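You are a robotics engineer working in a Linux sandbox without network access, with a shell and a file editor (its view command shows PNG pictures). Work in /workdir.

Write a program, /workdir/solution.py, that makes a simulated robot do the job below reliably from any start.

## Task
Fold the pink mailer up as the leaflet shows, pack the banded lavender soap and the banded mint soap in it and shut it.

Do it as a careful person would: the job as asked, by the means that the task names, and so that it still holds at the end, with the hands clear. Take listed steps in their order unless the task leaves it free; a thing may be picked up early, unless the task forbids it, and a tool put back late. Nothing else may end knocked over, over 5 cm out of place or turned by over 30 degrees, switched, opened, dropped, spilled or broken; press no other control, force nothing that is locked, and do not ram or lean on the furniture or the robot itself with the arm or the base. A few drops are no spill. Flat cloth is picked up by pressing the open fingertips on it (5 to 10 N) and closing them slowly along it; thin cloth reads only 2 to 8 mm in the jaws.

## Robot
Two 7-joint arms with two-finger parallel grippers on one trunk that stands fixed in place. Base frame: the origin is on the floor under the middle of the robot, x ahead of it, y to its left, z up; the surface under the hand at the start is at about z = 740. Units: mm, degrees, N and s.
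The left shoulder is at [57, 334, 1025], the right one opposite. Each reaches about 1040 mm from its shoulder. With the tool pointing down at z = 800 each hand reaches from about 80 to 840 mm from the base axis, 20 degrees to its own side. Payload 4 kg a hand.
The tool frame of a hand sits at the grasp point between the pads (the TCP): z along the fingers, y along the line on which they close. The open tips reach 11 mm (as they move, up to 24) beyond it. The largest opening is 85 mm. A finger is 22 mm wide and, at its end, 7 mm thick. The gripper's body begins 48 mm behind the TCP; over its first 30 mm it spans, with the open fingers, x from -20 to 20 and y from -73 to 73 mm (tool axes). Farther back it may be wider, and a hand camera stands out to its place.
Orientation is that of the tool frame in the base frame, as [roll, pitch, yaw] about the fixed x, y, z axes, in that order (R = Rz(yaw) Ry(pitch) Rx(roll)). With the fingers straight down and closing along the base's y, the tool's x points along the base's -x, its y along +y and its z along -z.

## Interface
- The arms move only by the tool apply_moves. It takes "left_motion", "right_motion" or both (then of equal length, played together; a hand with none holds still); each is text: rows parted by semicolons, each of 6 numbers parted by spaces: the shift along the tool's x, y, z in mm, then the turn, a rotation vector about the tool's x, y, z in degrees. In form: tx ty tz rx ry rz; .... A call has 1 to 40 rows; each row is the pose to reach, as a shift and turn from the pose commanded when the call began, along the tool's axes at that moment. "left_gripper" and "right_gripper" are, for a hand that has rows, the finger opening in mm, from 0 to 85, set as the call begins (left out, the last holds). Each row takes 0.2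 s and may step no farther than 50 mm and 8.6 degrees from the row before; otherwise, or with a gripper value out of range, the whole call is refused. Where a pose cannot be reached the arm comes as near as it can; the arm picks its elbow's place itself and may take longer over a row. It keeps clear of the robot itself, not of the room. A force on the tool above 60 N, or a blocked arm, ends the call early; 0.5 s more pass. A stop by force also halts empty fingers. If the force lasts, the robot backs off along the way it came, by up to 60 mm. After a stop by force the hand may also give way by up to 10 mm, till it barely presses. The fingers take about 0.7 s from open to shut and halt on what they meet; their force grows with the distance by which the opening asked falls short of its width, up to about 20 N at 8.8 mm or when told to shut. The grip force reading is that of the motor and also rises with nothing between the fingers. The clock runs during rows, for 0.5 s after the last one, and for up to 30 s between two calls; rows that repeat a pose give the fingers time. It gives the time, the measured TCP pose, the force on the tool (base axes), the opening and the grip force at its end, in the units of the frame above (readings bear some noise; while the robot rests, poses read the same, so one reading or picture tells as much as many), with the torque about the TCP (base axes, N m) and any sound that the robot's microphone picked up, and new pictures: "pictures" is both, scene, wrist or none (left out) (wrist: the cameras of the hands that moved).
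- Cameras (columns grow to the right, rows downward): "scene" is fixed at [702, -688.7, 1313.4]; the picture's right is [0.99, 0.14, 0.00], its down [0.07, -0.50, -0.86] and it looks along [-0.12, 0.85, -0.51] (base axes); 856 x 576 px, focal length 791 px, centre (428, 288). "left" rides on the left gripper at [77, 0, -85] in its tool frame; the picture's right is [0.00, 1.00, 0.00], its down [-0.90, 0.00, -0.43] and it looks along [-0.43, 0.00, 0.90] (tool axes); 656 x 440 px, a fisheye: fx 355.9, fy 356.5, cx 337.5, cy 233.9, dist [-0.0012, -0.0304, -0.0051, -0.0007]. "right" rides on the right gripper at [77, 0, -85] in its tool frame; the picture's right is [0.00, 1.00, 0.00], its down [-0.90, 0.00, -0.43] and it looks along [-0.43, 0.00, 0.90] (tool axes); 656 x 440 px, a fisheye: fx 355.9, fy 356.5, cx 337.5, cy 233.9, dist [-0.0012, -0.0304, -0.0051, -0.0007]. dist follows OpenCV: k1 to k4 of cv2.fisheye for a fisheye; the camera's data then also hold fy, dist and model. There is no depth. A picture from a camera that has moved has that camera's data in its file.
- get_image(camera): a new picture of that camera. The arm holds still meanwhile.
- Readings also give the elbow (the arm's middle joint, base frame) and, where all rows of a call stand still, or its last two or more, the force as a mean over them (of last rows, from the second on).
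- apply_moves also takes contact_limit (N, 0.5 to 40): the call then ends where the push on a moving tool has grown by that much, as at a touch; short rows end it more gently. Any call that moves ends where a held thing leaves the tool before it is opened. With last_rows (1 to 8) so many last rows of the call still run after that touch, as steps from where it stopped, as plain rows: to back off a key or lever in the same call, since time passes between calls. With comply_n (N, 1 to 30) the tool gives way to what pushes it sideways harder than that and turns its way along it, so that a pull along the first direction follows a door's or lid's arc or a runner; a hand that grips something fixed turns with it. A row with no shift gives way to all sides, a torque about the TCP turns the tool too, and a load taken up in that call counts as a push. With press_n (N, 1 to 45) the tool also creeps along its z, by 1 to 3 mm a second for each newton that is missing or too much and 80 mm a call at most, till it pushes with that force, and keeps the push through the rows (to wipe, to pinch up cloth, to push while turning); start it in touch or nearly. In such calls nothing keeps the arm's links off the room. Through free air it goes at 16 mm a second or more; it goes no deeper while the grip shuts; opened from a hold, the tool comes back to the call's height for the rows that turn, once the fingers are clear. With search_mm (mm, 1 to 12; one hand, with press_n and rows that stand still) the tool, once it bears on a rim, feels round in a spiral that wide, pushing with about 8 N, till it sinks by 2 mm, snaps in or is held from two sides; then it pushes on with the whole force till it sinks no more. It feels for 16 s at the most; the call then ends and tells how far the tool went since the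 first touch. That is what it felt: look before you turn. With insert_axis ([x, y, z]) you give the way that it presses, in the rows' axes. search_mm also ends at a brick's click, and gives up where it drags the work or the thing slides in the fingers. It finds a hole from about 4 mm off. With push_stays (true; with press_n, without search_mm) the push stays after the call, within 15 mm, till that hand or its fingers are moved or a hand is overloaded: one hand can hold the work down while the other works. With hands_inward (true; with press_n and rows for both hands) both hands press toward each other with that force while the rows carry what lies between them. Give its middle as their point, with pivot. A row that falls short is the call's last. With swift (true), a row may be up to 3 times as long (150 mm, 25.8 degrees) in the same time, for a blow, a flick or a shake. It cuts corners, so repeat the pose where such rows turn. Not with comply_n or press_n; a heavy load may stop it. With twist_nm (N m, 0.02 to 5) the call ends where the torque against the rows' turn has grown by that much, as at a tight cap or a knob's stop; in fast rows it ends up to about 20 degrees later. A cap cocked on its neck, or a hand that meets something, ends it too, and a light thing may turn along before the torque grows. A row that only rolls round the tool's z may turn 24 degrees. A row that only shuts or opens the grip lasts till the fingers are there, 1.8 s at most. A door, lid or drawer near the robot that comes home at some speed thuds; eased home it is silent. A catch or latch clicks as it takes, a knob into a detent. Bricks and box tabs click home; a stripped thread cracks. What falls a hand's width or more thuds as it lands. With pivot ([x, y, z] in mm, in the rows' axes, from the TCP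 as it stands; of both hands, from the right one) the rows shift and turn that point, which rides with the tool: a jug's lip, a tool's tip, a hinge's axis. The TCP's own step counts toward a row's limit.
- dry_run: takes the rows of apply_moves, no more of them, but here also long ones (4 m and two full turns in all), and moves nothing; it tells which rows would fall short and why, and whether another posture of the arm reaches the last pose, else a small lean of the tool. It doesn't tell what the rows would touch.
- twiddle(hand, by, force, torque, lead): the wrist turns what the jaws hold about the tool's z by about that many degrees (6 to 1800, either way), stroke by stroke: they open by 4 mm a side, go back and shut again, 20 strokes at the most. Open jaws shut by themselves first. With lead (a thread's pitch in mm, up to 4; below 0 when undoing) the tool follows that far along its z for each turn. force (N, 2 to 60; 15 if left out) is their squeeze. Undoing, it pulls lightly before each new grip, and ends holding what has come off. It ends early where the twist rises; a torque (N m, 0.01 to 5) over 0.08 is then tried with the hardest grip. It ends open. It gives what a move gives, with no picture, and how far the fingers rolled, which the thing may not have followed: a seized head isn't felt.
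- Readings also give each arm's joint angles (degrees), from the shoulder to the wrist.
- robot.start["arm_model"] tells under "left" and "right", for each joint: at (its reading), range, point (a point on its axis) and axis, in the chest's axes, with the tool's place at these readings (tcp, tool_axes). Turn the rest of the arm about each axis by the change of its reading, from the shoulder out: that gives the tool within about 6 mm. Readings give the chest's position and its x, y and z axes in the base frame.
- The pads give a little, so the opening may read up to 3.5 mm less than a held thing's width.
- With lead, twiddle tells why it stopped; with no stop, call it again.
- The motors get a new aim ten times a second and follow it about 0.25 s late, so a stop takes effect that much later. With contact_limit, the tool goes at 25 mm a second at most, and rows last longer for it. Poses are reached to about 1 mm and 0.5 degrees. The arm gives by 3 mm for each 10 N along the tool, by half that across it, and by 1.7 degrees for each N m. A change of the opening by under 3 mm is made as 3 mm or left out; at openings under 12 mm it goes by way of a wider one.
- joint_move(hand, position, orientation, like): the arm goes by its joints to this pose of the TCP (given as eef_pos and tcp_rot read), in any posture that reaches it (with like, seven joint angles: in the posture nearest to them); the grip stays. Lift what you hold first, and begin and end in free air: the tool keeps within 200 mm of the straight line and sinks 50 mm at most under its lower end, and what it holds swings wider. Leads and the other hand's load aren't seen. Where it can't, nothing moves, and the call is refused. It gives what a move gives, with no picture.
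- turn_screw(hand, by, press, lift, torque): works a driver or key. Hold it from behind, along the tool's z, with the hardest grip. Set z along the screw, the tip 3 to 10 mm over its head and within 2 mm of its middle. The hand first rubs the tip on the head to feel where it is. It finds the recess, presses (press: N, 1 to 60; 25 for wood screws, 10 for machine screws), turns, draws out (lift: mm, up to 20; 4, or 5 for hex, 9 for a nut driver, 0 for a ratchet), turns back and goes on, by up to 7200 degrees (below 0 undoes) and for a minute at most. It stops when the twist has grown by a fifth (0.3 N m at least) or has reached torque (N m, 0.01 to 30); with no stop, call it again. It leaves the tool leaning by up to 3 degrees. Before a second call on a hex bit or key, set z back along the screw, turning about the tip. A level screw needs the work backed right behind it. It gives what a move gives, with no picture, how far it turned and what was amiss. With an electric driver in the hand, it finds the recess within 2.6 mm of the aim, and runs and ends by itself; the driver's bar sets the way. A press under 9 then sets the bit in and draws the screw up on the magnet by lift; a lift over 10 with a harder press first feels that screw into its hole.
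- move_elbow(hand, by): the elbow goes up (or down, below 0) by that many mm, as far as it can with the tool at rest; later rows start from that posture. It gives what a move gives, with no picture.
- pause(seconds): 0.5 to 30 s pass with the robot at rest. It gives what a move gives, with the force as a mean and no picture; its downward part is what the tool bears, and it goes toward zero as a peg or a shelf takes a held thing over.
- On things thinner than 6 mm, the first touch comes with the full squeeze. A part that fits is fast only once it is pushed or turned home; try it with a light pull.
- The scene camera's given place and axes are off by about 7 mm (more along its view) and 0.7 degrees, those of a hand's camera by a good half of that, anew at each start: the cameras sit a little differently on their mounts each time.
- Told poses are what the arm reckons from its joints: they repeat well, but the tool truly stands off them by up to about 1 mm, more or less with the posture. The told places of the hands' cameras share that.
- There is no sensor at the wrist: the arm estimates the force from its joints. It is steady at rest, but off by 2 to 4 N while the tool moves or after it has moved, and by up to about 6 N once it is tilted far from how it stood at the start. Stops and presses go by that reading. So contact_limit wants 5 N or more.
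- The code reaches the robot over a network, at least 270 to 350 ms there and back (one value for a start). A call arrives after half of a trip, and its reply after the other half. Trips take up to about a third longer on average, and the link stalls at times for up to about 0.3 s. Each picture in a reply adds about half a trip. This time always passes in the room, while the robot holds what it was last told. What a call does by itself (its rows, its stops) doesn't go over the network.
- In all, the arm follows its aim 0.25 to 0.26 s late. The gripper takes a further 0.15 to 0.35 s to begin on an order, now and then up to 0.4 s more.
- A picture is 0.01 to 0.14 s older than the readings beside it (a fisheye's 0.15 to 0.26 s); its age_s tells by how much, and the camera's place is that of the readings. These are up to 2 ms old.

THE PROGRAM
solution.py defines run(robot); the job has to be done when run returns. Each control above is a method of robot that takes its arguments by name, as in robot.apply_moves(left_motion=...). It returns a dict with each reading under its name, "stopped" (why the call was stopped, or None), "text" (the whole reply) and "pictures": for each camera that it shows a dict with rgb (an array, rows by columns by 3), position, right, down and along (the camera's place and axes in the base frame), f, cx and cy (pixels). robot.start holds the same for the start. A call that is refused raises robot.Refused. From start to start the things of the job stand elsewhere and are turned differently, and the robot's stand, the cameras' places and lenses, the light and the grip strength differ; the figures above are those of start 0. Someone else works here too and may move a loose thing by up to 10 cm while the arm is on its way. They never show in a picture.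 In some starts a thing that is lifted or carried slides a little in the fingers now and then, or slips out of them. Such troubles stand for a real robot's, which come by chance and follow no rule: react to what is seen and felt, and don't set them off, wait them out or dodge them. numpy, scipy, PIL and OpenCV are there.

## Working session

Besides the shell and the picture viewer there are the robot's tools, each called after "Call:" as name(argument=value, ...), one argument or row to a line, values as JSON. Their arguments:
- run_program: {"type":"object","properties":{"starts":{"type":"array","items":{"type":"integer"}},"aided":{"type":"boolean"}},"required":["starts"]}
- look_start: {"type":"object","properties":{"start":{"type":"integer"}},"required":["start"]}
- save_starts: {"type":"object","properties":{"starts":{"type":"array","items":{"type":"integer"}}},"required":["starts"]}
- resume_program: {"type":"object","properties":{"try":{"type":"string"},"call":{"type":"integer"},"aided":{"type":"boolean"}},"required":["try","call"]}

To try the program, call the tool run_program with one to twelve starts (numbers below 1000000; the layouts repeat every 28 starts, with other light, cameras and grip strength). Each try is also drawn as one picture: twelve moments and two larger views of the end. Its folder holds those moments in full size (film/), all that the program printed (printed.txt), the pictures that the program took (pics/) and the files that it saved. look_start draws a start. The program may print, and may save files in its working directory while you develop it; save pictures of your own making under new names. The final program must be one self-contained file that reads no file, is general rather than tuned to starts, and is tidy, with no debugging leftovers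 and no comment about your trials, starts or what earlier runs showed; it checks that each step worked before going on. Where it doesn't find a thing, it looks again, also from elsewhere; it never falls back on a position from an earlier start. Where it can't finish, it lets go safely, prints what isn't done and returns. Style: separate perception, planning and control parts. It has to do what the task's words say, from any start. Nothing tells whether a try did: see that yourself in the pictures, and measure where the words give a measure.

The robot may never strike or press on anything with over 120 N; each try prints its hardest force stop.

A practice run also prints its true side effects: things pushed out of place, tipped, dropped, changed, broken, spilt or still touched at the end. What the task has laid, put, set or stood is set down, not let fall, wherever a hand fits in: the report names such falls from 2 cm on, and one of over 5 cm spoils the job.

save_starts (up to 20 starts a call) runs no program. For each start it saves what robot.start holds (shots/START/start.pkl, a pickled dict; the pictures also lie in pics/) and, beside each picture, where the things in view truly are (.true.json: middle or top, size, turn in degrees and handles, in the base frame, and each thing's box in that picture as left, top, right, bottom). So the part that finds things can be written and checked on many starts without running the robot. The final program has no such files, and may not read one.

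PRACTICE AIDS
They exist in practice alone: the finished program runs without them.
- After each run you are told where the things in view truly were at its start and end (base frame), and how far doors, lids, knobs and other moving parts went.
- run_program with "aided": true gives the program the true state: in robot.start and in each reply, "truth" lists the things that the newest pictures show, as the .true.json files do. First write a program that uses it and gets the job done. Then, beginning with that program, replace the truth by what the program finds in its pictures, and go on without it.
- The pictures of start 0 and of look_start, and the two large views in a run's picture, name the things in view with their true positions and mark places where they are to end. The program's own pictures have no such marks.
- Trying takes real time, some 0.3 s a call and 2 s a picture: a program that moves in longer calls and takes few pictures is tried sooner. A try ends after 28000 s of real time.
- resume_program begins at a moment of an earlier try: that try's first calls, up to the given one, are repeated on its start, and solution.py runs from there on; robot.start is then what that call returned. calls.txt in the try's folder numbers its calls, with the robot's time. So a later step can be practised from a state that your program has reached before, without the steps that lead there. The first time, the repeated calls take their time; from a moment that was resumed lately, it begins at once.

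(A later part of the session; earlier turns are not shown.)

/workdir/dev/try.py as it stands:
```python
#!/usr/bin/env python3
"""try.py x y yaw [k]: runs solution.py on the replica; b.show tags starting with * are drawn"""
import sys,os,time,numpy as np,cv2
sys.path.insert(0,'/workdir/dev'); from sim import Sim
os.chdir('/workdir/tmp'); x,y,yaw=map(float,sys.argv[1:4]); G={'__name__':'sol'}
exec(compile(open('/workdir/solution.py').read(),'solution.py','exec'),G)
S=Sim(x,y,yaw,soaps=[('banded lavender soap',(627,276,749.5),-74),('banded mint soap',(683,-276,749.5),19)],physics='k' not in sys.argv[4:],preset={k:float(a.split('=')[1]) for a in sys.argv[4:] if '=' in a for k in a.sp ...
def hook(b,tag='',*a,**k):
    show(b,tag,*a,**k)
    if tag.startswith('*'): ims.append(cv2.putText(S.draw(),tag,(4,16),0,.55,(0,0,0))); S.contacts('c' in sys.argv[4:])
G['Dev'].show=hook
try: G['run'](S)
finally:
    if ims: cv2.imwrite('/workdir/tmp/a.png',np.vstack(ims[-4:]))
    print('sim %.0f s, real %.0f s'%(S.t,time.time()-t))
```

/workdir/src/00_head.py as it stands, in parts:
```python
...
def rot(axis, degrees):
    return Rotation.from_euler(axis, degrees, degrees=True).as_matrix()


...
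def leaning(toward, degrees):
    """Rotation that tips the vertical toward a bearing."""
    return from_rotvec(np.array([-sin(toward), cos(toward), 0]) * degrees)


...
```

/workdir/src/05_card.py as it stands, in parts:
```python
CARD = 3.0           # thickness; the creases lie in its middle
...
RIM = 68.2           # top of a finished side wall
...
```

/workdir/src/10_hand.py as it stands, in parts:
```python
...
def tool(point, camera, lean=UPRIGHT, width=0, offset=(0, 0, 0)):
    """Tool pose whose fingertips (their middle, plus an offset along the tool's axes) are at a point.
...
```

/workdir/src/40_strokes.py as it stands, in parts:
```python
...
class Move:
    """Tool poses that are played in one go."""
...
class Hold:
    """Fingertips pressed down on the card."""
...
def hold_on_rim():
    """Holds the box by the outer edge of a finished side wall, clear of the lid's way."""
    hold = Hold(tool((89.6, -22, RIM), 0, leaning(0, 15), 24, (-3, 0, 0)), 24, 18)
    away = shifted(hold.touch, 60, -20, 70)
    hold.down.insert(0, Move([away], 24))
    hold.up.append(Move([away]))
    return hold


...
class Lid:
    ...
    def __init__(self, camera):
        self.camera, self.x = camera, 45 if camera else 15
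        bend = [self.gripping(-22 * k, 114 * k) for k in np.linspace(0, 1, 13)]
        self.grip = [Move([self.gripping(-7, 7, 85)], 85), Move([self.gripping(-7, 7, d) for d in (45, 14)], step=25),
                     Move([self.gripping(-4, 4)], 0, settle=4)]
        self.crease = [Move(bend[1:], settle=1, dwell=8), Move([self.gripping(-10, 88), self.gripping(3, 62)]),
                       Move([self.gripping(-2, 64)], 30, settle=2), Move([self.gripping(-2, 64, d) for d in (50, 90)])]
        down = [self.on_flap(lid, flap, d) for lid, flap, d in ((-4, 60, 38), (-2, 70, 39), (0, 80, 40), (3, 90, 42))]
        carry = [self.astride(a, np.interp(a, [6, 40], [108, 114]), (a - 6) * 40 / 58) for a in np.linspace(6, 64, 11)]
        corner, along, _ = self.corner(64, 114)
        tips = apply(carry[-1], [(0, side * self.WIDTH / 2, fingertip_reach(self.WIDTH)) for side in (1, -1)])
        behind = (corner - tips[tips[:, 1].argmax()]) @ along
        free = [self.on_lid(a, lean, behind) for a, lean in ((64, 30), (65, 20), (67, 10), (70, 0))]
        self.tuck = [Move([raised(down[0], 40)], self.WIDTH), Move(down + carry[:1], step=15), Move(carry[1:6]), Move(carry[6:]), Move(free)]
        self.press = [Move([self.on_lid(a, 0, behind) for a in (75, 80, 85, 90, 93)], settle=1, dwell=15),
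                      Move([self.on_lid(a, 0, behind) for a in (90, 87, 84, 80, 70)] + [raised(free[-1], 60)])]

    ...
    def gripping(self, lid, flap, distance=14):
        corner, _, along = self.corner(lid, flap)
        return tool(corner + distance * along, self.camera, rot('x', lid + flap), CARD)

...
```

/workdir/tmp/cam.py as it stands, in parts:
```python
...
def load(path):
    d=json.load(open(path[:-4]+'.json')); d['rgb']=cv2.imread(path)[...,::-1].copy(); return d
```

Call:
resume_program(
  try="027_start22",
  call=94,
  aided=true,
)

```text
start 22: the program ran to its end; ended at 446 s after 105 calls; force stops 0; side effects: none; picture: runs/031_start22/film.png
truly, at the start (base frame, mm): pink mailer middle [391.0, 85.0, 741.0], turned -86.0 degrees; banded lavender soap middle [627.0, 276.0, 749.0], turned -74.0 degrees; pink mailer inside top [395.0, 85.0, 743.0], turned -86.0 degrees; banded mint soap middle [683.0, -276.0, 749.0], turned 19.0 degrees; clamp bar middle [357.0, -620.0, 747.0], turned -89.0 degrees; clamp bar middle [292.0, -620.0, 747.0], turned -91.0 degrees; pink mailer left back ear middle [468.0, 200.0, 741.0], turned to 0.0 degrees (shut 90.0, open 0.0); pink mailer left inner wall middle [376.0, 276.0, 741.0], turned to 0.0 degrees (shut 90.0, open 0.0); pink mailer left wall top middle [379.0, 241.0, 741.0], turned to 0.0 degrees (shut 90.0, open 0.0); pink mailer left outer wall middle [382.0, 205.0, 741.0], turned to -0.0 degrees (shut 90.0, open 0.0); pink mailer left lid wing middle [554.0, 199.0, 741.0], turned to 0.0 degrees (shut 90.0, open 0.0); long mould wall middle [485.0, -445.0, 761.0], turned 180.0 degrees; mould base middle [500.0, -620.0, 783.0], turned -90.0 degrees; short mould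 wall middle [365.0, -337.0, 761.0], turned 180.0 degrees; pink mailer back wall middle [478.0, 92.0, 741.0], turned to -0.0 degrees (shut 90.0, open 0.0); long mould wall middle [485.0, -393.0, 761.0], turned 180.0 degrees
truly, at the end (base frame, mm): pink mailer middle [514.0, 29.0, 741.0], turned -90.0 degrees; banded lavender soap middle [509.0, -4.0, 752.0], turned 1.0 degrees; pink mailer inside top [518.0, 29.0, 743.0], turned -90.0 degrees; banded mint soap middle [513.0, 61.0, 752.0], turned -1.0 degrees; pink mailer front wall middle [460.0, 29.0, 774.0], turned to 89.3 degrees (shut 90.0, open 0.0); pink mailer lid middle [570.0, 30.0, 859.0], turned to -0.6 degrees (shut 90.0, open 0.0); pink mailer right wall top middle [515.0, -56.0, 806.0], turned to 93.0 degrees (shut 90.0, open 0.0); pink mailer tuck flap middle [573.0, 30.0, 940.0], turned to -0.4 degrees (shut 90.0, open 0.0); pink mailer left wall top middle [514.0, 115.0, 806.0], turned to 91.3 degrees (shut 90.0, open 0.0); pink mailer right front ear middle [484.0, -56.0, 773.0], turned to 89.5 degrees (shut 90.0, open 0.0); pink mailer left front ear middle [483.0, 114.0, 773.0], turned to 89.5 degrees (shut 90.0, open 0.0); pink mailer right inner wall middle [515.0, -52.0, 774.0], turned to 86.4 degrees (shut 90.0, open 0.0); pink mailer right outer wall middle [515.0, -59.0, 774.0], turned to 89.6 degrees (shut 90.0, open 0.0); pink mailer right lid wing middle [571.0, -71.0, 859.0], turned to 0.0 degrees (shut 90.0, open 0.0); pink mailer left inner wall middle [514.0, 111.0, 774.0], turned to 88.0 degrees (shut 90.0, open 0.0); pink mailer left outer wall middle [514.0, 118.0, 774.0], turned to 89.6 degrees (shut 90.0, open 0.0)
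truly, parts that move: pink mailer left back ear turns from 90 (shut) to 0 (open) degrees: 0 at the start, 0 to 90 on the way, 89.5 at the end; pink mailer left inner wall turns from 90 (shut) to 0 (open) degrees: 0 at the start, 0 to 111 on the way, 88 at the end; pink mailer left wall top turns from 90 (shut) to 0 (open) degrees: 0 at the start, -0.8 to 91.8 on the way, 91.3 at the end; pink mailer left outer wall turns from 90 (shut) to 0 (open) degrees: -0 at the start, -0 to 90.4 on the way, 89.6 at the end; pink mailer left lid wing turns from 90 (shut) to 0 (open) degrees: 0 at the start, 0 to 9.8 on the way, 1.3 at the end; pink mailer back wall turns from 90 (shut) to 0 (open) degrees: -0 at the start, -0 to 92.6 on the way, 89.2 at the end; pink mailer front wall turns from 90 (shut) to 0 (open) degrees: 89.7 at the start, 89 to 90.2 on the way, 89.3 at the end; pink mailer right front ear turns from 90 (shut) to 0 (open) degrees: 81.4 at the start, 81.3 to 90 on the way, 89.5 at the end
start [2] t=240 R e(-1.1,1.0,2.8) w3 | 512,30 y-90 t0 BW=74 FW=90 LBE=84 LFE=84 RBE=83 RFE=81
  route left 19 1 [-12.  46.   0.  64. -49.  86. -67.]
nudge [7] t=250 L e(-0.5,-0.3,0.2) w0 | 512,29 y-90 t0 BW=93 LLW=10 L=5
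rel [9] t=253 L e(0.1,-0.5,-0.5) w0 | 512,29 y-90 t0 BW=86 LLW=1 L=1
  route left 17 1 [ -3.  21. -15.  79.   5.  81.  78.]
under [16] t=272 L e(-0.1,0.2,0.4) w12 | 512,27 y-91 t0 BW=84 LIW=7 LOW=10 LWT=8
*down [20] t=282 L e(0.6,-0.2,1.0) w44 | 512,28 y-91 t0 LBE=90 LFE=90 LIW=55 LOW=90 LWT=89
*shut [23] t=286 L e(-0.2,-0.2,1.7) w9 | 512,29 y-90 t0 LIW=111 LWT=69
open [25] t=288 L e(-0.4,-0.3,-0.2) w24 | 512,28 y-90 t0 LIW=106 LWT=73
  heard click, click
*seat [29] t=294 L e(1.9,0.2,13.2) w0 | 512,29 y-90 t0 BW=88 LIW=89 LWT=92
rel [31] t=296 L e(-0.4,-0.6,-0.1) w0 | 512,28 y-90 t0
  route left 20 1 [ 58.  25.  75.  87. -39.  91. -72.]
held [37] t=308 L e(0.6,0.2,6.0) w24 | 512,29 y-90 t0
  route right 17 1 [-23.  39. -75.  76.  38.  92.  44.]
under [46] t=333 R e(-0.0,0.1,-0.1) w12 | 512,30 y-90 t0 RIW=7 ROW=10 RWT=7
  STOP stopped in row 10 (right hand): the held thing left the tool; the comm
*down [51] t=345 R e(-0.7,0.0,0.5) w44 | 513,31 y-90 t0 RBE=90 RFE=90 RIW=45 ROW=90 RWT=99
  STOP stopped in row 3 (right hand): the held thing left the tool; the comma
*shut [55] t=351 R e(0.8,0.4,2.2) w10 | 514,28 y-90 t0 RIW=110 RWT=70
open [57] t=353 R e(-0.5,-0.5,0.4) w24 | 514,28 y-90 t0 RIW=102 RWT=77
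  heard click, click
*seat [61] t=359 R e(-2.2,0.9,12.6) w0 | 514,28 y-90 t0 RIW=86 RWT=94
rel [63] t=360 R e(-0.0,-0.2,-0.1) w0 | 514,28 y-90 t0 RWT=93
  route left 17 1 [ 10.  39.  30.  80. -43.  71. 105.]
grip [73] t=383 L e(-0.1,-0.1,0.1) w50 | 514,29 y-90 t0 BW=89 L=-1
lift [75] t=384 L e(-0.4,-0.0,0.4) w50 | 514,29 y-90 t0
  route right 21 1 [-25.   6. -15.  98.   2.  75.  10.]
  route left 16 2 [ 49.  16.  15.  95.  -4.  43. -36.]
*set [83] t=404 L e(-0.0,-0.3,-0.1) w50 | 514,29 y-90 t0
out [86] t=409 L e(-0.3,-0.5,0.0) w60 | 514,29 y-90 t0
  soap at [30.  0. 12.] 0.0 0
  route right 21 1 [ 11.  38.  15.  91. -29.  34.  40.]
grip [92] t=420 R e(0.0,-0.3,-0.3) w50 | 514,29 y-90 t0
lift [94] t=421 R e(0.8,-0.2,0.0) w50 | 514,29 y-90 t0
  route left 20 1 [ 2.  4. 15. 90. -1. 86. 13.]
  route right 16 2 [ 64.  22.  30.  88. -12.  46. -35.]
*set [102] t=440 R e(-1.0,1.1,9.5) w50 | 514,29 y-90 t0
out [105] t=446 R e(-0.5,0.3,0.5) w60 | 514,29 y-90 t0
  soap at [-31.   3.  12.] -1.0 0
```

View /workdir/runs/031_start22/film.png

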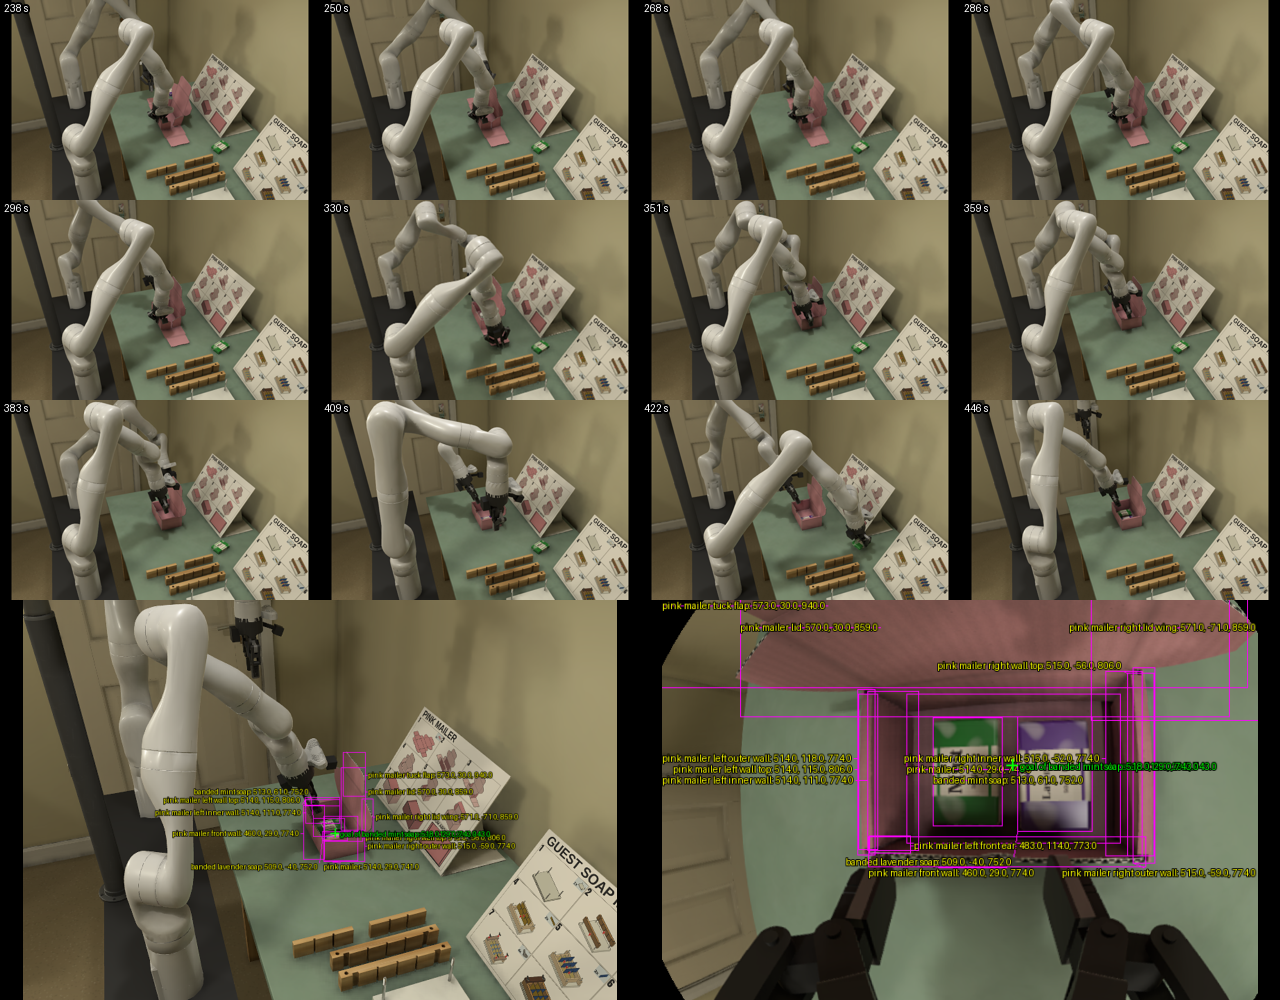

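```bash
cd /workdir && ls runs/031_start22/pics | tail -12; tail -4 runs/031_start22/calls.txt; cat dev/mont.py
```

```text
216_scene.json
216_scene.png
219_right.json
219_right.png
222_scene.json
222_scene.png
224_scene.json
224_scene.png
232_scene.json
232_scene.png
235_scene.json
235_scene.png
196 440.6 s get_image
197 443.8 s apply_moves
198 445.7 s apply_moves
199 446.1 s get_image
#!/usr/bin/env python3
"""mont.py run cols scale glob...  -> tmp/a.png"""
import sys,glob,cv2,numpy as np,os
run=sys.argv[1]; cols=int(sys.argv[2]); W=int(sys.argv[3])
d=sorted(glob.glob('/workdir/runs/%s*'%run))[-1] if run!='last' else max(glob.glob('/workdir/runs/*'),key=os.path.getmtime)
fs=[]
for g in sys.argv[4:]:
    if ':' in g:
        g,a,b=g.split(':'); fs+=sorted(glob.glob(d+'/'+g))[int(a) if a else None:int(b) if b else None]
    else: fs+=sorted(glob.glob(d+'/'+g))
H=int(W*0.672); ims=[]
for f in fs:
    im=cv2.imread(f); h,w=im.shape[:2]; k=min(W/w,H/h); im=cv2.resize(im,(int(w*k),int(h*k)),interpolation=cv2.INTER_AREA if k<1 else cv2.INTER_CUBIC)
    im=cv2.copyMakeBorder(im,0,H-im.shape[0],0,W-im.shape[1],0)
    ims.append(cv2.putText(im,os.path.basename(f)[:-4],(4,16),0,0.55,(0,255,255),1))
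ims+=[0*ims[0]]*(-len(ims)%cols)
cv2.imwrite('/workdir/tmp/a.png',np.vstack([np.hstack(ims[i:i+cols]) for i in range(0,len(ims),cols)]))
print(d,len(fs))
```

```bash
cd /workdir && sed -i 's/self.camera, self.x = camera, 45 if camera else 15/self.camera, self.x = camera, 55 if camera else 15/; s/bend = \[self.gripping(-22 \* k, 114 \* k)/bend = [self.gripping(-16 * k, 114 * k)/' src/40_strokes.py && ./m "d=Dev(robot,on_table(514,29,-90)); R=hold_on_rim()
    d.hold('right',R); d.do('left',fold_wing(),'- *max rel'); d.free('right',R); d.hold('left',R); d.do('right',fold_wing(),'- *max rel'); d.lid('right')" && timeout 550 python3 dev/try.py 514 29 -90 c FW,BW=149 RFE,LFE,RBE,LBE=155 ROW,LOW,RWT,LWT,RIW,LIW=90
```

```text
  route right 20 1 [  16.   16.    0.   83.  -15.   77. -103.]
held [5] t=5 R e(-0.1,-0.0,7.4) w24 | 513,29 y-90 t0 BW=85 FW=85 LBE=90 LFE=90 LIW=90 LOW=90 LWT=90 RBE=91 RFE=91 RIW=90 ROW=90 RWT=90
  route left 12 1 [-26.  44. -45.  59. -10.  80. -97.]
    ! [9] c:left lid wing|left:link-1 4.5N
*max [11] t=19 L e(-1.3,-1.0,-0.3) w-0 | 515,29 y-91 t0 BW=81 LLW=158 L=-7
      c:right front ear | c:right outer wall 3.6
      c:left front ear | c:left outer wall 0.2
      c:left lid wing | left:pad1 2.8
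      c:right back ear | c:right outer wall 0.8
      c:right back ear | c:right wall top 3.5
      c:left back ear | c:left outer wall 0.3
      c:left back ear | c:left wall top 3.1
      c:right wall top | right:pad1 5.8
      c:right wall top | right:pad-1 14.2
rel [13] t=22 L e(-0.0,0.0,-0.0) w-0 | 515,29 y-91 t0 LLW=93 L=-0
  route left 20 1 [ -23.   20.  -45.   84.   -0.   77. -109.]
held [20] t=30 L e(0.2,0.1,7.6) w24 | 515,29 y-91 t0 LFE=91 RFE=90
  route right 19 1 [ -24.   48.  -60.   60.    3.   75. -110.]
    ! [24] c:right lid wing|right:link1 1.9N
*max [26] t=44 R e(1.2,-1.0,-0.5) w-0 | 519,31 y-88 t0 LBE=91 L=-7 RBE=90 RLW=152
      c:left front ear | c:left outer wall 4.6
      c:right lid wing | right:pad-1 2.6
      c:right back ear | c:right outer wall 0.3
      c:right back ear | c:right wall top 2.7
      c:left back ear | c:left outer wall 0.9
      c:left back ear | c:left wall top 3.2
      c:left wall top | left:pad1 14.1
      c:left wall top | left:pad-1 7.2
rel [28] t=47 R e(0.0,0.0,-0.0) w-0 | 519,31 y-88 t0 L=-0 RLW=90
  route right 14 1 [ 20.  46. -30.  43.  21.  94.  50.]
grip [34] t=53 R e(0.3,-0.0,-0.6) w-0 | 518,29 y-89 t0 BW=89 LFE=90
    ! [35] c:tuck flap|right:pad1 68.3N; c:tuck flap|right:pad-1 66.0N
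*tuck [37] t=67 R e(-0.1,-0.8,4.7) w3 | 523,23 y-90 t0 BW=81 LBE=90 L=11 TF=96
      c:lid | right:pad-1 11.4
      c:tuck flap | right:pad1 23.8
      c:tuck flap | right:pad-1 16.3
      c:left wall top | left:pad1 7.5
      c:left wall top | left:pad-1 8.6
rel [41] t=70 R e(-0.0,-0.0,-0.0) w30 | 512,18 y-95 t0 BW=85 L=0 TF=50
    ! [43] c:tuck flap|right:pad1 45.8N
*straddle [44] t=75 R e(-1.8,-3.5,17.1) w48 | 512,18 y-95 t0 BW=80 L=18 TF=83
      c:tuck flap | right:pad1 45.8
      c:tuck flap | right:pad-1 2.7
      c:right back ear | c:right wall top 12.6
      c:left back ear | c:left wall top 9.8
      c:left back ear | c:left inner wall 2.7
      c:left wall top | left:pad-1 14.9
    ! [45] c:tuck flap|right:pad1 57.2N
half [46] t=76 R e(0.1,-0.1,1.0) w48 | 548,11 y-87 t0 L=62 TF=58
    ! [47] right sing=5; right pole 93
*in [48] t=78 R e(0.1,0.1,0.9) w48 | 562,13 y-86 t0 BW=90 L=67
      c:back wall | c:right wall top 1.5
      c:back wall | c:left wall top 1.5
      c:tuck flap | right:pad1 1.8
free [50] t=80 R e(0.2,-0.6,0.8) w48 | 564,13 y-86 t0 L=73 TF=56
*shut [53] t=97 R e(0.1,-1.2,1.5) w48 | 564,13 y-86 t0 FW=90 L=85 TF=54
      c:front wall | c:tuck flap 3.9
      c:front wall | c:right wall top 1.4
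      c:front wall | c:left wall top 1.4
      c:back wall | c:right wall top 2.3
      c:back wall | c:left wall top 2.3
      c:tuck flap | right:pad1 4.2
rel [55] t=99 R e(0.0,0.0,-0.0) w48 | 567,13 y-86 t0 BW=87 FW=85 L=44 TF=50
sim 99 s, real 23 s
```

```bash
cd /workdir && python3 - <<'E'
import re
s=open('src/40_strokes.py').read()
s=s.replace("Hold(tool((89.6, -22, RIM), 0, leaning(0, 15), 24, (-3, 0, 0)), 24, 18)","Hold(tool((89.6, -21, RIM), 0, leaning(0, 15), 40, (-3, 0, 0)), 40, 28)").replace("Move([away], 24))","Move([away], 40))")
s=s.replace("""        bend = [self.gripping(-16 * k, 114 * k) for k in np.linspace(0, 1, 13)]
""","""        bend = [self.gripping(-16 * k, 114 * k) for k in np.linspace(0, 1, 13)]
""")
s=s.replace("Move([self.gripping(-4, 4)], 0, settle=4)]","Move([self.gripping(-4, 4)], 9, settle=4)]")
s=s.replace("return tool(corner + distance * along, self.camera, rot('x', lid + flap), CARD)","return tool(corner + distance * along, self.camera, rot('x', lid + flap), 9)")
open('src/40_strokes.py','w').write(s)
E
./m "d=Dev(robot,on_table(514,29,-90)); R=hold_on_rim()
    d.hold('right',R); d.do('left',fold_wing(),'- max rel'); d.free('right',R); d.hold('left',R); d.do('right',fold_wing(),'- max rel'); d.lid('right')" && timeout 550 python3 dev/try.py 514 29 -90 c FW,BW=149 RFE,LFE,RBE,LBE=155 ROW,LOW,RWT,LWT,RIW,LIW=90 | grep -v "ear |"
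```

```text
  route right 20 1 [  16.   17.    0.   83.  -15.   77. -103.]
held [5] t=5 R e(-0.1,-0.0,10.9) w40 | 513,29 y-90 t0 BW=85 FW=85 LBE=90 LFE=90 LIW=90 LOW=90 LWT=90 RBE=91 RFE=91 RIW=90 ROW=90 RWT=90
  route left 12 1 [-26.  44. -45.  59. -10.  80. -97.]
    ! [9] c:left lid wing|left:link-1 4.4N
max [11] t=19 L e(-1.1,-1.2,-0.4) w-0 | 513,29 y-89 t0 BW=81 LLW=162 L=-8
rel [13] t=22 L e(-0.0,0.0,-0.0) w-0 | 513,29 y-89 t0 LLW=95 L=-0
  route left 20 1 [ -23.   20.  -45.   84.    0.   76. -110.]
held [20] t=30 L e(0.1,-0.0,11.0) w40 | 513,29 y-89 t0 LFE=91 RFE=90
  route right 19 1 [ -24.   48.  -60.   60.    3.   75. -110.]
    ! [24] c:right lid wing|right:link1 4.7N
max [26] t=44 R e(1.1,-1.2,-0.4) w-0 | 513,28 y-90 t0 LBE=91 L=-8 RBE=90 RLW=162
rel [28] t=47 R e(0.0,0.0,-0.0) w-0 | 513,28 y-90 t0 L=-0 RLW=95
  route right 14 1 [ 20.  46. -30.  43.  21.  94.  50.]
grip [34] t=52 R e(0.0,0.1,0.0) w9 | 513,28 y-90 t0 BW=85 L=2
*tuck [37] t=66 R e(0.0,-0.6,3.6) w9 | 513,28 y-90 t0 BW=81 L=4 TF=99
      c:lid | right:pad-1 2.6
      c:tuck flap | right:pad1 3.9
      c:left wall top | left:pad1 14.5
      c:left wall top | left:pad-1 14.8
rel [41] t=70 R e(0.0,-0.0,-0.0) w30 | 513,28 y-90 t0 BW=90 LBE=90 L=0 TF=52
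*straddle [44] t=74 R e(0.0,-0.8,2.0) w48 | 513,28 y-90 t0 L=17 TF=101
      c:back wall | c:right wall top 0.9
      c:back wall | c:left wall top 1.0
      c:tuck flap | right:pad-1 5.6
      c:left wall top | left:pad1 14.7
      c:left wall top | left:pad-1 14.6
half [46] t=75 R e(0.1,-1.9,1.3) w48 | 513,28 y-89 t0 BW=88 L=48 TF=106
    ! [47] right sing=5; right pole 93
*in [48] t=77 R e(0.4,-1.7,0.5) w48 | 513,28 y-89 t0 BW=82 LBE=91 L=81 TF=95
      c:tuck flap | right:pad-1 4.2
      c:left wall top | left:pad1 15.4
      c:left wall top | left:pad-1 13.7
free [50] t=79 R e(0.1,0.2,1.6) w48 | 513,28 y-89 t0 BW=86 FW=81 L=74 TF=91
*shut [53] t=96 R e(0.1,-0.8,1.2) w48 | 513,28 y-89 t0 BW=88 L=94 TF=84
      c:front wall | c:tuck flap 1.7
      c:lid | right:pad1 3.3
      c:left wall top | left:pad1 15.4
      c:left wall top | left:pad-1 13.7
rel [55] t=98 R e(-0.0,0.0,-0.0) w48 | 513,28 y-89 t0 FW=83 L=50 TF=58
sim 98 s, real 19 s
```

Call:
resume_program(
  try="031_start22",
  call=199,
  aided=true,
)

```text
start 22: the program ran to its end; ended at 595 s after 58 calls; force stops 0; side effects: mailer left side is still touched; mailer left roll is still touched; picture: runs/032_start22/film.png
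truly, at the start (base frame, mm): pink mailer middle [391.0, 85.0, 741.0], turned -86.0 degrees; banded lavender soap middle [627.0, 276.0, 749.0], turned -74.0 degrees; pink mailer inside top [395.0, 85.0, 743.0], turned -86.0 degrees; banded mint soap middle [683.0, -276.0, 749.0], turned 19.0 degrees; clamp bar middle [357.0, -620.0, 747.0], turned -89.0 degrees; clamp bar middle [292.0, -620.0, 747.0], turned -91.0 degrees; pink mailer left back ear middle [468.0, 200.0, 741.0], turned to 0.0 degrees (shut 90.0, open 0.0); pink mailer left inner wall middle [376.0, 276.0, 741.0], turned to 0.0 degrees (shut 90.0, open 0.0); pink mailer left wall top middle [379.0, 241.0, 741.0], turned to 0.0 degrees (shut 90.0, open 0.0); pink mailer left outer wall middle [382.0, 205.0, 741.0], turned to -0.0 degrees (shut 90.0, open 0.0); pink mailer left lid wing middle [554.0, 199.0, 741.0], turned to 0.0 degrees (shut 90.0, open 0.0); long mould wall middle [485.0, -445.0, 761.0], turned 180.0 degrees; mould base middle [500.0, -620.0, 783.0], turned -90.0 degrees; short mould wall middle [365.0, -337.0, 761.0], turned 180.0 degrees; pink mailer back wall middle [478.0, 92.0, 741.0], turned to -0.0 degrees (shut 90.0, open 0.0); long mould wall middle [485.0, -393.0, 761.0], turned 180.0 degrees
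truly, at the end (base frame, mm): pink mailer middle [546.0, 33.0, 741.0], turned -71.0 degrees; banded lavender soap middle [552.0, -1.0, 752.0], turned 20.0 degrees; pink mailer inside top [549.0, 34.0, 743.0], turned -71.0 degrees; banded mint soap middle [535.0, 62.0, 752.0], turned 18.0 degrees; pink mailer left wall top middle [518.0, 113.0, 806.0], turned to 91.0 degrees (shut 90.0, open 0.0); pink mailer left lid wing middle [522.0, 101.0, 824.0], turned to 102.2 degrees (shut 90.0, open 0.0); pink mailer left outer wall middle [517.0, 117.0, 774.0], turned to 89.9 degrees (shut 90.0, open 0.0); pink mailer left inner wall middle [519.0, 110.0, 774.0], turned to 88.4 degrees (shut 90.0, open 0.0); pink mailer left front ear middle [489.0, 103.0, 773.0], turned to 89.5 degrees (shut 90.0, open 0.0); pink mailer tuck flap middle [497.0, 16.0, 871.0], turned to 52.7 degrees (shut 90.0, open 0.0); pink mailer left back ear middle [546.0, 123.0, 773.0], turned to 89.5 degrees (shut 90.0, open 0.0); pink mailer lid middle [561.0, 38.0, 842.0], turned to 48.7 degrees (shut 90.0, open 0.0); pink mailer front wall middle [495.0, 15.0, 774.0], turned to 89.7 degrees (shut 90.0, open 0.0); pink mailer right lid wing middle [569.0, -35.0, 824.0], turned to 101.9 degrees (shut 90.0, open 0.0); pink mailer back wall middle [597.0, 51.0, 774.0], turned to 89.3 degrees (shut 90.0, open 0.0); pink mailer right wall top middle [574.0, -47.0, 806.0], turned to 92.4 degrees (shut 90.0, open 0.0)
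truly, parts that move: pink mailer left back ear turns from 90 (shut) to 0 (open) degrees: 0 at the start, 0 to 90 on the way, 89.5 at the end; pink mailer left inner wall turns from 90 (shut) to 0 (open) degrees: 0 at the start, 0 to 111 on the way, 88.4 at the end; pink mailer left wall top turns from 90 (shut) to 0 (open) degrees: 0 at the start, -0.8 to 91.8 on the way, 91 at the end; pink mailer left outer wall turns from 90 (shut) to 0 (open) degrees: -0 at the start, -0 to 90.4 on the way, 89.9 at the end; pink mailer left lid wing turns from 90 (shut) to 0 (open) degrees: 0 at the start, 0 to 172 on the way, 102.2 at the end; pink mailer back wall turns from 90 (shut) to 0 (open) degrees: -0 at the start, -0 to 92.6 on the way, 89.3 at the end; pink mailer front wall turns from 90 (shut) to 0 (open) degrees: 89.7 at the start, 89 to 90.2 on the way, 89.7 at the end; pink mailer right front ear turns from 90 (shut) to 0 (open) degrees: 81.4 at the start, 81.3 to 90 on the way, 89.5 at the end
  route right 20 1 [ 62.  28.  75.  84. -42.  91. -78.]
held [6] t=458 R e(-0.3,1.2,9.8) w41 | 514,29 y-90 t0 BW=89 FW=89 LFE=90 LIW=88 LLW=1 LOW=90 LWT=91 RBE=90 RFE=90 RIW=86 ROW=90 RWT=93
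  route left 15 1 [-26.  44. -45.  59. -10.  80. -97.]
max [12] t=479 L e(0.4,-0.5,0.0) w0 | 516,30 y-90 t0 BW=86 LBE=89 LLW=172 L=-8 RLW=-1
rel [14] t=483 L e(-0.4,-0.7,-0.1) w0 | 516,30 y-90 t0 BW=89 LLW=102 L=-1
  STOP stopped in row 2 (right hand): the held thing left the tool; the comma
  route left 20 1 [ -23.   20.  -45.   84.    0.   76. -110.]
held [22] t=497 L e(0.6,0.9,9.7) w41 | 516,30 y-90 t0
  route right 18 1 [ 14.  38.  30.  62. -57.  93. -77.]
max [28] t=516 R e(0.1,-0.8,0.3) w0 | 518,29 y-90 t0 L=-8 RLW=172
rel [30] t=519 R e(-0.5,-0.6,0.7) w0 | 518,29 y-90 t0 L=-1 RLW=102
  route right 14 1 [ 20.  46. -30.  43.  21.  94.  50.]
grip [36] t=536 R e(-0.7,-0.3,0.1) w10 | 518,29 y-90 t0
  STOP stopped in row 25 (left hand): the held thing left the tool; the comma
*tuck [40] t=553 R e(-1.4,-0.4,0.6) w8 | 540,29 y-76 t0 L=11 TF=86
rel [44] t=558 R e(-0.2,-0.1,-2.1) w30 | 540,29 y-76 t0 BW=91 L=1 TF=50
*straddle [47] t=564 R e(2.4,1.1,1.9) w50 | 540,29 y-76 t0 L=18 TF=94
half [49] t=567 R e(1.0,-0.9,-1.5) w50 | 540,29 y-76 t0 L=40 TF=89
*in [51] t=570 R e(2.1,-1.3,-2.2) w50 | 540,29 y-76 t0 L=59 TF=91
free [53] t=573 R e(2.1,-1.6,-2.4) w50 | 540,29 y-76 t0 L=63 TF=84
*shut [56] t=591 R e(2.2,-1.1,-2.9) w49 | 544,32 y-72 t0 L=80 TF=76
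rel [58] t=594 R e(0.9,-0.0,-1.8) w48 | 546,33 y-71 t0 BW=89 L=49 TF=53
```

```bash
cd /workdir && ls runs/032_start22/pics runs/032_start22/film | tr '\n' ' '; python3 - <<'E'
import pickle,numpy as np
np.set_printoptions(precision=1,suppress=True,linewidth=200)
L=pickle.load(open('/workdir/runs/032_start22/log.pkl','rb'))
for i,(c,k,o) in enumerate(L):
    if 24<=i<=34: print(i,c,o['time_s'],np.array(o['left_eef_pos']),np.array(o['left_force']),'|',np.array(o['right_eef_pos']),np.array(o['right_tcp_rot']),np.array(o['right_force']),o['right_grip_width'],o['stopped'])
E
python3 dev/mont.py 032 2 800 'pics/*scene.png:5:9'
```

```text
runs/032_start22/film: 00_238s.png 01_282s.png 02_315s.png 03_376s.png 04_420s.png 05_472s.png 06_483s.png 07_519s.png 08_553s.png 09_567s.png 10_573s.png 11_595s.png  runs/032_start22/pics: 243_scene.json 243_scene.png 256_scene.json 256_scene.png 258_scene.json 258_scene.png 273_scene.json 273_scene.png 275_scene.json 275_scene.png 281_scene.json 281_scene.png 285_scene.json 285_scene.png 289_scene.json 289_scene.png 292_scene.json 292_scene.png 294_scene.json 294_scene.png 296_scene.json 296_scene.png 298_scene.json 298_scene.png 301_scene.json 301_scene.png 303_scene.json 303_scene.png 24 pause 515.6 [494.5 126.6 827.5] [-3.   0.7 18.7] | [554.6 -19.2 862.9] [-179.9   40.2 -144.9] [-0.9 -2.3  0.3] 0.0 None
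25 apply_moves 519.1 [494.6 126.5 827.5] [-2.9  0.9 18.3] | [ 496.3 -131.8  928.4] [-179.6   40.1 -122.3] [ 1.1 -1.3  1.7] 0.0 None
26 apply_moves 521.8 [494.6 126.5 827.5] [-3.   0.9 18.6] | [ 495.8 -131.9 1152.4] [ 180.    39.8 -122.4] [ 1.9 -0.7  1.7] 0.0 None
27 joint_move 531.0 [494.7 126.5 827.5] [-2.9  0.8 18.5] | [ 580.6  -26.  1034.7] [179.9   0.2  90.1] [ 1.4 -0.5  1.9] 0.0 None
28 apply_moves 532.5 [494.7 126.5 827.5] [-2.8  0.8 18.5] | [ 580.   -26.1 1019.6] [179.8   0.2  90.1] [ 0.4 -0.2  2.8] 85.1 None
29 apply_moves 534.1 [494.7 126.4 827.5] [-2.8  0.7 18.4] | [580.3 -25.7 948.6] [179.8   0.3  90.1] [1.9 1.  0.7] 85.1 None
30 apply_moves 536.0 [494.7 126.4 827.5] [-2.9  0.8 18.5] | [575.  -25.3 949.3] [-179.8    0.1   90.1] [1.2 1.2 0.9] 10.0 None
31 apply_moves 542.7 [496.8 125.7 826.4] [-2.6  0.2  2.9] | [557.5 -24.4 907. ] [82.3 -0.4 90.3] [-0.2 -1.3  3.3] 7.8 stopped in row 25 (left hand): the held thing left the tool; the commanded pose is now the measured one
32 apply_moves 543.8 [498.6 125.3 825.6] [ 1.6 -0.6 14.2] | [558.3 -24.6 902.2] [81.8  0.1 90.1] [-2.   0.   6.4] 7.8 None
33 pause 552.6 [498.8 125.3 825.3] [ 2.  -0.7 14.4] | [558.3 -24.6 902.2] [81.8  0.1 90.1] [-2.1  0.   6.6] 7.8 None
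34 apply_moves 555.0 [498.7 125.5 825.2] [ 2.  -0.1 13.8] | [528.1 -27.  925.5] [114.6   0.3  89.7] [ 5.  -2.8  4.1] 8.5 None
/workdir/runs/032_start22 4
```

View /workdir/tmp/a.png

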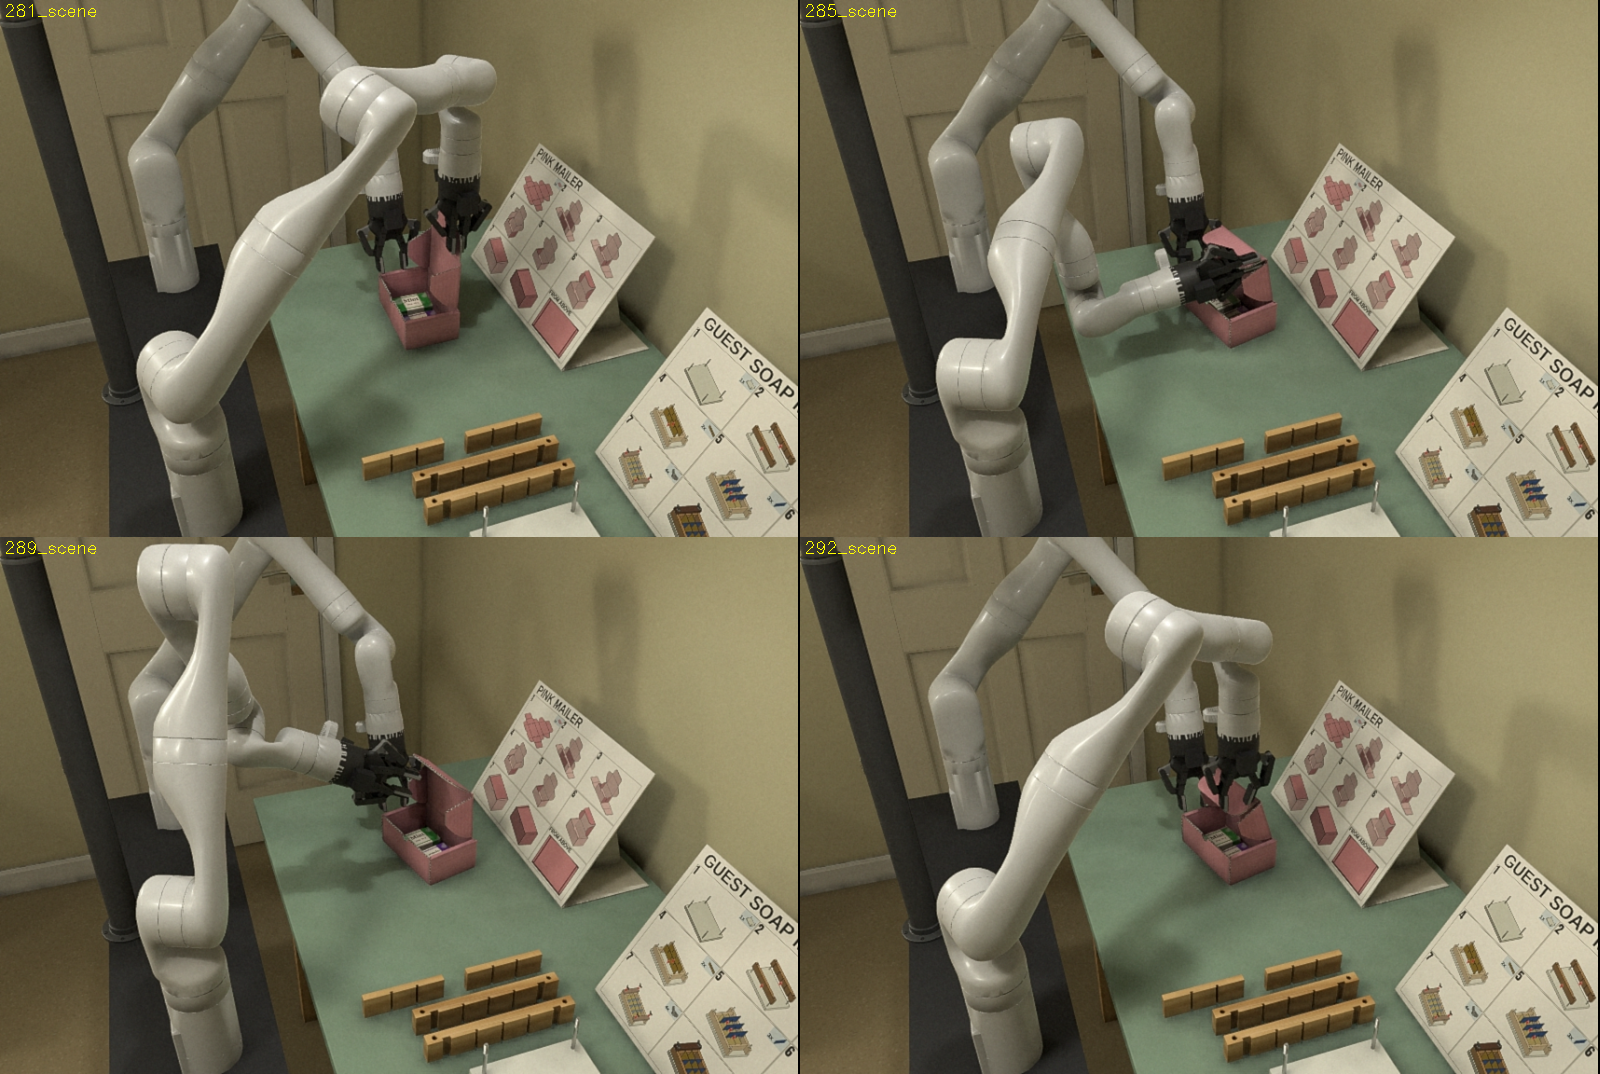

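```bash
cd /workdir && sed -n 240,246p runs/032_start22/calls.txt; ./m "d=Dev(robot,on_table(540,29,-76)); R=hold_on_rim(); l=Lid(180)
    d.h.move('left',[raised(d.h.aim['left'],30),shifted(raised(d.h.aim['left'],70),0,50)]); d.show('start','left'); m=d.T['pink mailer']; d.frame=on_table(*m['centre'][:2],m['yaw'])
    d.play('left',R.down); d.holding.add('left'); d.show('held','left'); d.play('right',l.tuck+l.press,'- straddle half in free shut rel'); d.free('left',R); d.h.call('pause',seconds=10); d.show('end','left')"
```

```text
240 555.0 s apply_moves
241 556.4 s apply_moves
242 557.6 s apply_moves
243 558.0 s get_image
244 562.0 s apply_moves
245 564.5 s apply_moves
246 564.9 s get_image
```

Call:
resume_program(
  try="032_start22",
  call=243,
  aided=true,
)

```text
start 22: the program ran to its end; ended at 620 s after 26 calls; force stops 0; side effects: none; picture: runs/033_start22/film.png
truly, at the start (base frame, mm): pink mailer middle [391.0, 85.0, 741.0], turned -86.0 degrees; banded lavender soap middle [627.0, 276.0, 749.0], turned -74.0 degrees; pink mailer inside top [395.0, 85.0, 743.0], turned -86.0 degrees; banded mint soap middle [683.0, -276.0, 749.0], turned 19.0 degrees; clamp bar middle [357.0, -620.0, 747.0], turned -89.0 degrees; clamp bar middle [292.0, -620.0, 747.0], turned -91.0 degrees; pink mailer left back ear middle [468.0, 200.0, 741.0], turned to 0.0 degrees (shut 90.0, open 0.0); pink mailer left inner wall middle [376.0, 276.0, 741.0], turned to 0.0 degrees (shut 90.0, open 0.0); pink mailer left wall top middle [379.0, 241.0, 741.0], turned to 0.0 degrees (shut 90.0, open 0.0); pink mailer left outer wall middle [382.0, 205.0, 741.0], turned to -0.0 degrees (shut 90.0, open 0.0); pink mailer left lid wing middle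 [554.0, 199.0, 741.0], turned to 0.0 degrees (shut 90.0, open 0.0); long mould wall middle [485.0, -445.0, 761.0], turned 180.0 degrees; mould base middle [500.0, -620.0, 783.0], turned -90.0 degrees; short mould wall middle [365.0, -337.0, 761.0], turned 180.0 degrees; pink mailer back wall middle [478.0, 92.0, 741.0], turned to -0.0 degrees (shut 90.0, open 0.0); long mould wall middle [485.0, -393.0, 761.0], turned 180.0 degrees
truly, at the end (base frame, mm): pink mailer middle [542.0, 27.0, 741.0], turned -76.0 degrees; banded lavender soap middle [545.0, -7.0, 752.0], turned 15.0 degrees; pink mailer inside top [545.0, 28.0, 743.0], turned -76.0 degrees; banded mint soap middle [533.0, 58.0, 752.0], turned 13.0 degrees; pink mailer right wall top middle [562.0, -55.0, 806.0], turned to 92.4 degrees (shut 90.0, open 0.0); pink mailer left wall top middle [521.0, 110.0, 806.0], turned to 91.1 degrees (shut 90.0, open 0.0); pink mailer lid middle [542.0, 28.0, 804.0], turned to 91.1 degrees (shut 90.0, open 0.0); pink mailer right lid wing middle [560.0, -42.0, 781.0], turned to 101.8 degrees (shut 90.0, open 0.0); pink mailer right inner wall middle [561.0, -52.0, 774.0], turned to 86.9 degrees (shut 90.0, open 0.0); pink mailer left front ear middle [491.0, 103.0, 773.0], turned to 89.5 degrees (shut 90.0, open 0.0); pink mailer right outer wall middle [563.0, -58.0, 774.0], turned to 89.6 degrees (shut 90.0, open 0.0); pink mailer left outer wall middle [520.0, 113.0, 774.0], turned to 89.6 degrees (shut 90.0, open 0.0); pink mailer tuck flap middle [492.0, 15.0, 773.0], turned to 88.5 degrees (shut 90.0, open 0.0); pink mailer front wall middle [489.0, 14.0, 774.0], turned to 89.3 degrees (shut 90.0, open 0.0); pink mailer left inner wall middle [522.0, 106.0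, 774.0], turned to 88.3 degrees (shut 90.0, open 0.0); pink mailer left lid wing middle [525.0, 98.0, 781.0], turned to 102.2 degrees (shut 90.0, open 0.0)
truly, parts that move: pink mailer left back ear turns from 90 (shut) to 0 (open) degrees: 0 at the start, 0 to 90.1 on the way, 89.5 at the end; pink mailer left inner wall turns from 90 (shut) to 0 (open) degrees: 0 at the start, 0 to 88.4 on the way, 88.3 at the end; pink mailer left wall top turns from 90 (shut) to 0 (open) degrees: 0 at the start, 0 to 91.3 on the way, 91.1 at the end; pink mailer left outer wall turns from 90 (shut) to 0 (open) degrees: -0 at the start, -0 to 90.4 on the way, 89.6 at the end; pink mailer left lid wing turns from 90 (shut) to 0 (open) degrees: 0 at the start, 0 to 172 on the way, 102.2 at the end; pink mailer back wall turns from 90 (shut) to 0 (open) degrees: -0 at the start, -0 to 91.2 on the way, 91.1 at the end; pink mailer front wall turns from 90 (shut) to 0 (open) degrees: 89.3 at the start, 89.2 to 89.6 on the way, 89.3 at the end; pink mailer lid turns from 90 (shut) to 0 (open) degrees: -0.6 at the start, -8.4 to 91.1 on the way, 91.1 at the end
start [2] t=560 L e(-1.8,-2.6,-7.0) w40 | 540,29 y-76 t0 BW=91 FW=90 LBE=90 LFE=90 LIW=88 LLW=102 LOW=90 LWT=91 RLW=102 RWT=92 TF=50
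held [7] t=566 L e(-1.4,-2.2,9.9) w42 | 540,28 y-76 t0 RIW=87
straddle [10] t=573 R e(-0.1,-1.1,2.0) w48 | 540,28 y-76 t0 L=16 TF=98
half [12] t=575 R e(-0.3,-1.6,0.8) w48 | 541,28 y-76 t0 L=44 ROW=90 TF=108
in [14] t=578 R e(0.9,-2.0,0.7) w48 | 541,28 y-76 t0 L=63 TF=112
free [16] t=582 R e(0.4,-0.0,3.5) w48 | 541,28 y-76 t0 L=65 TF=105
shut [19] t=600 R e(-0.1,-0.3,0.4) w48 | 541,28 y-76 t0 L=91 TF=88
rel [21] t=604 R e(0.3,0.2,-0.2) w48 | 542,27 y-76 t0
  STOP stopped in row 2 (left hand): the held thing left the tool; the comman
end [26] t=619 L e(0.4,0.1,-0.1) w39 | 542,27 y-76 t0
```

```bash
cd /workdir && python3 dev/mont.py 033 3 640 'pics/*scene.png:2:9' && python3 - <<'E'
import cv2,glob,numpy as np
fs=sorted(glob.glob('/workdir/runs/033_start22/pics/*scene.png'))[2:]
ims=[cv2.resize(cv2.imread(f)[180:400,380:620],None,fx=1.7,fy=1.7,interpolation=cv2.INTER_CUBIC) for f in fs]
ims+=[0*ims[0]]*(-len(ims)%4)
cv2.imwrite('/workdir/tmp/a.png',np.vstack([np.hstack(ims[i:i+4]) for i in range(0,len(ims),4)]))
E
```

```text
/workdir/runs/033_start22 7
```

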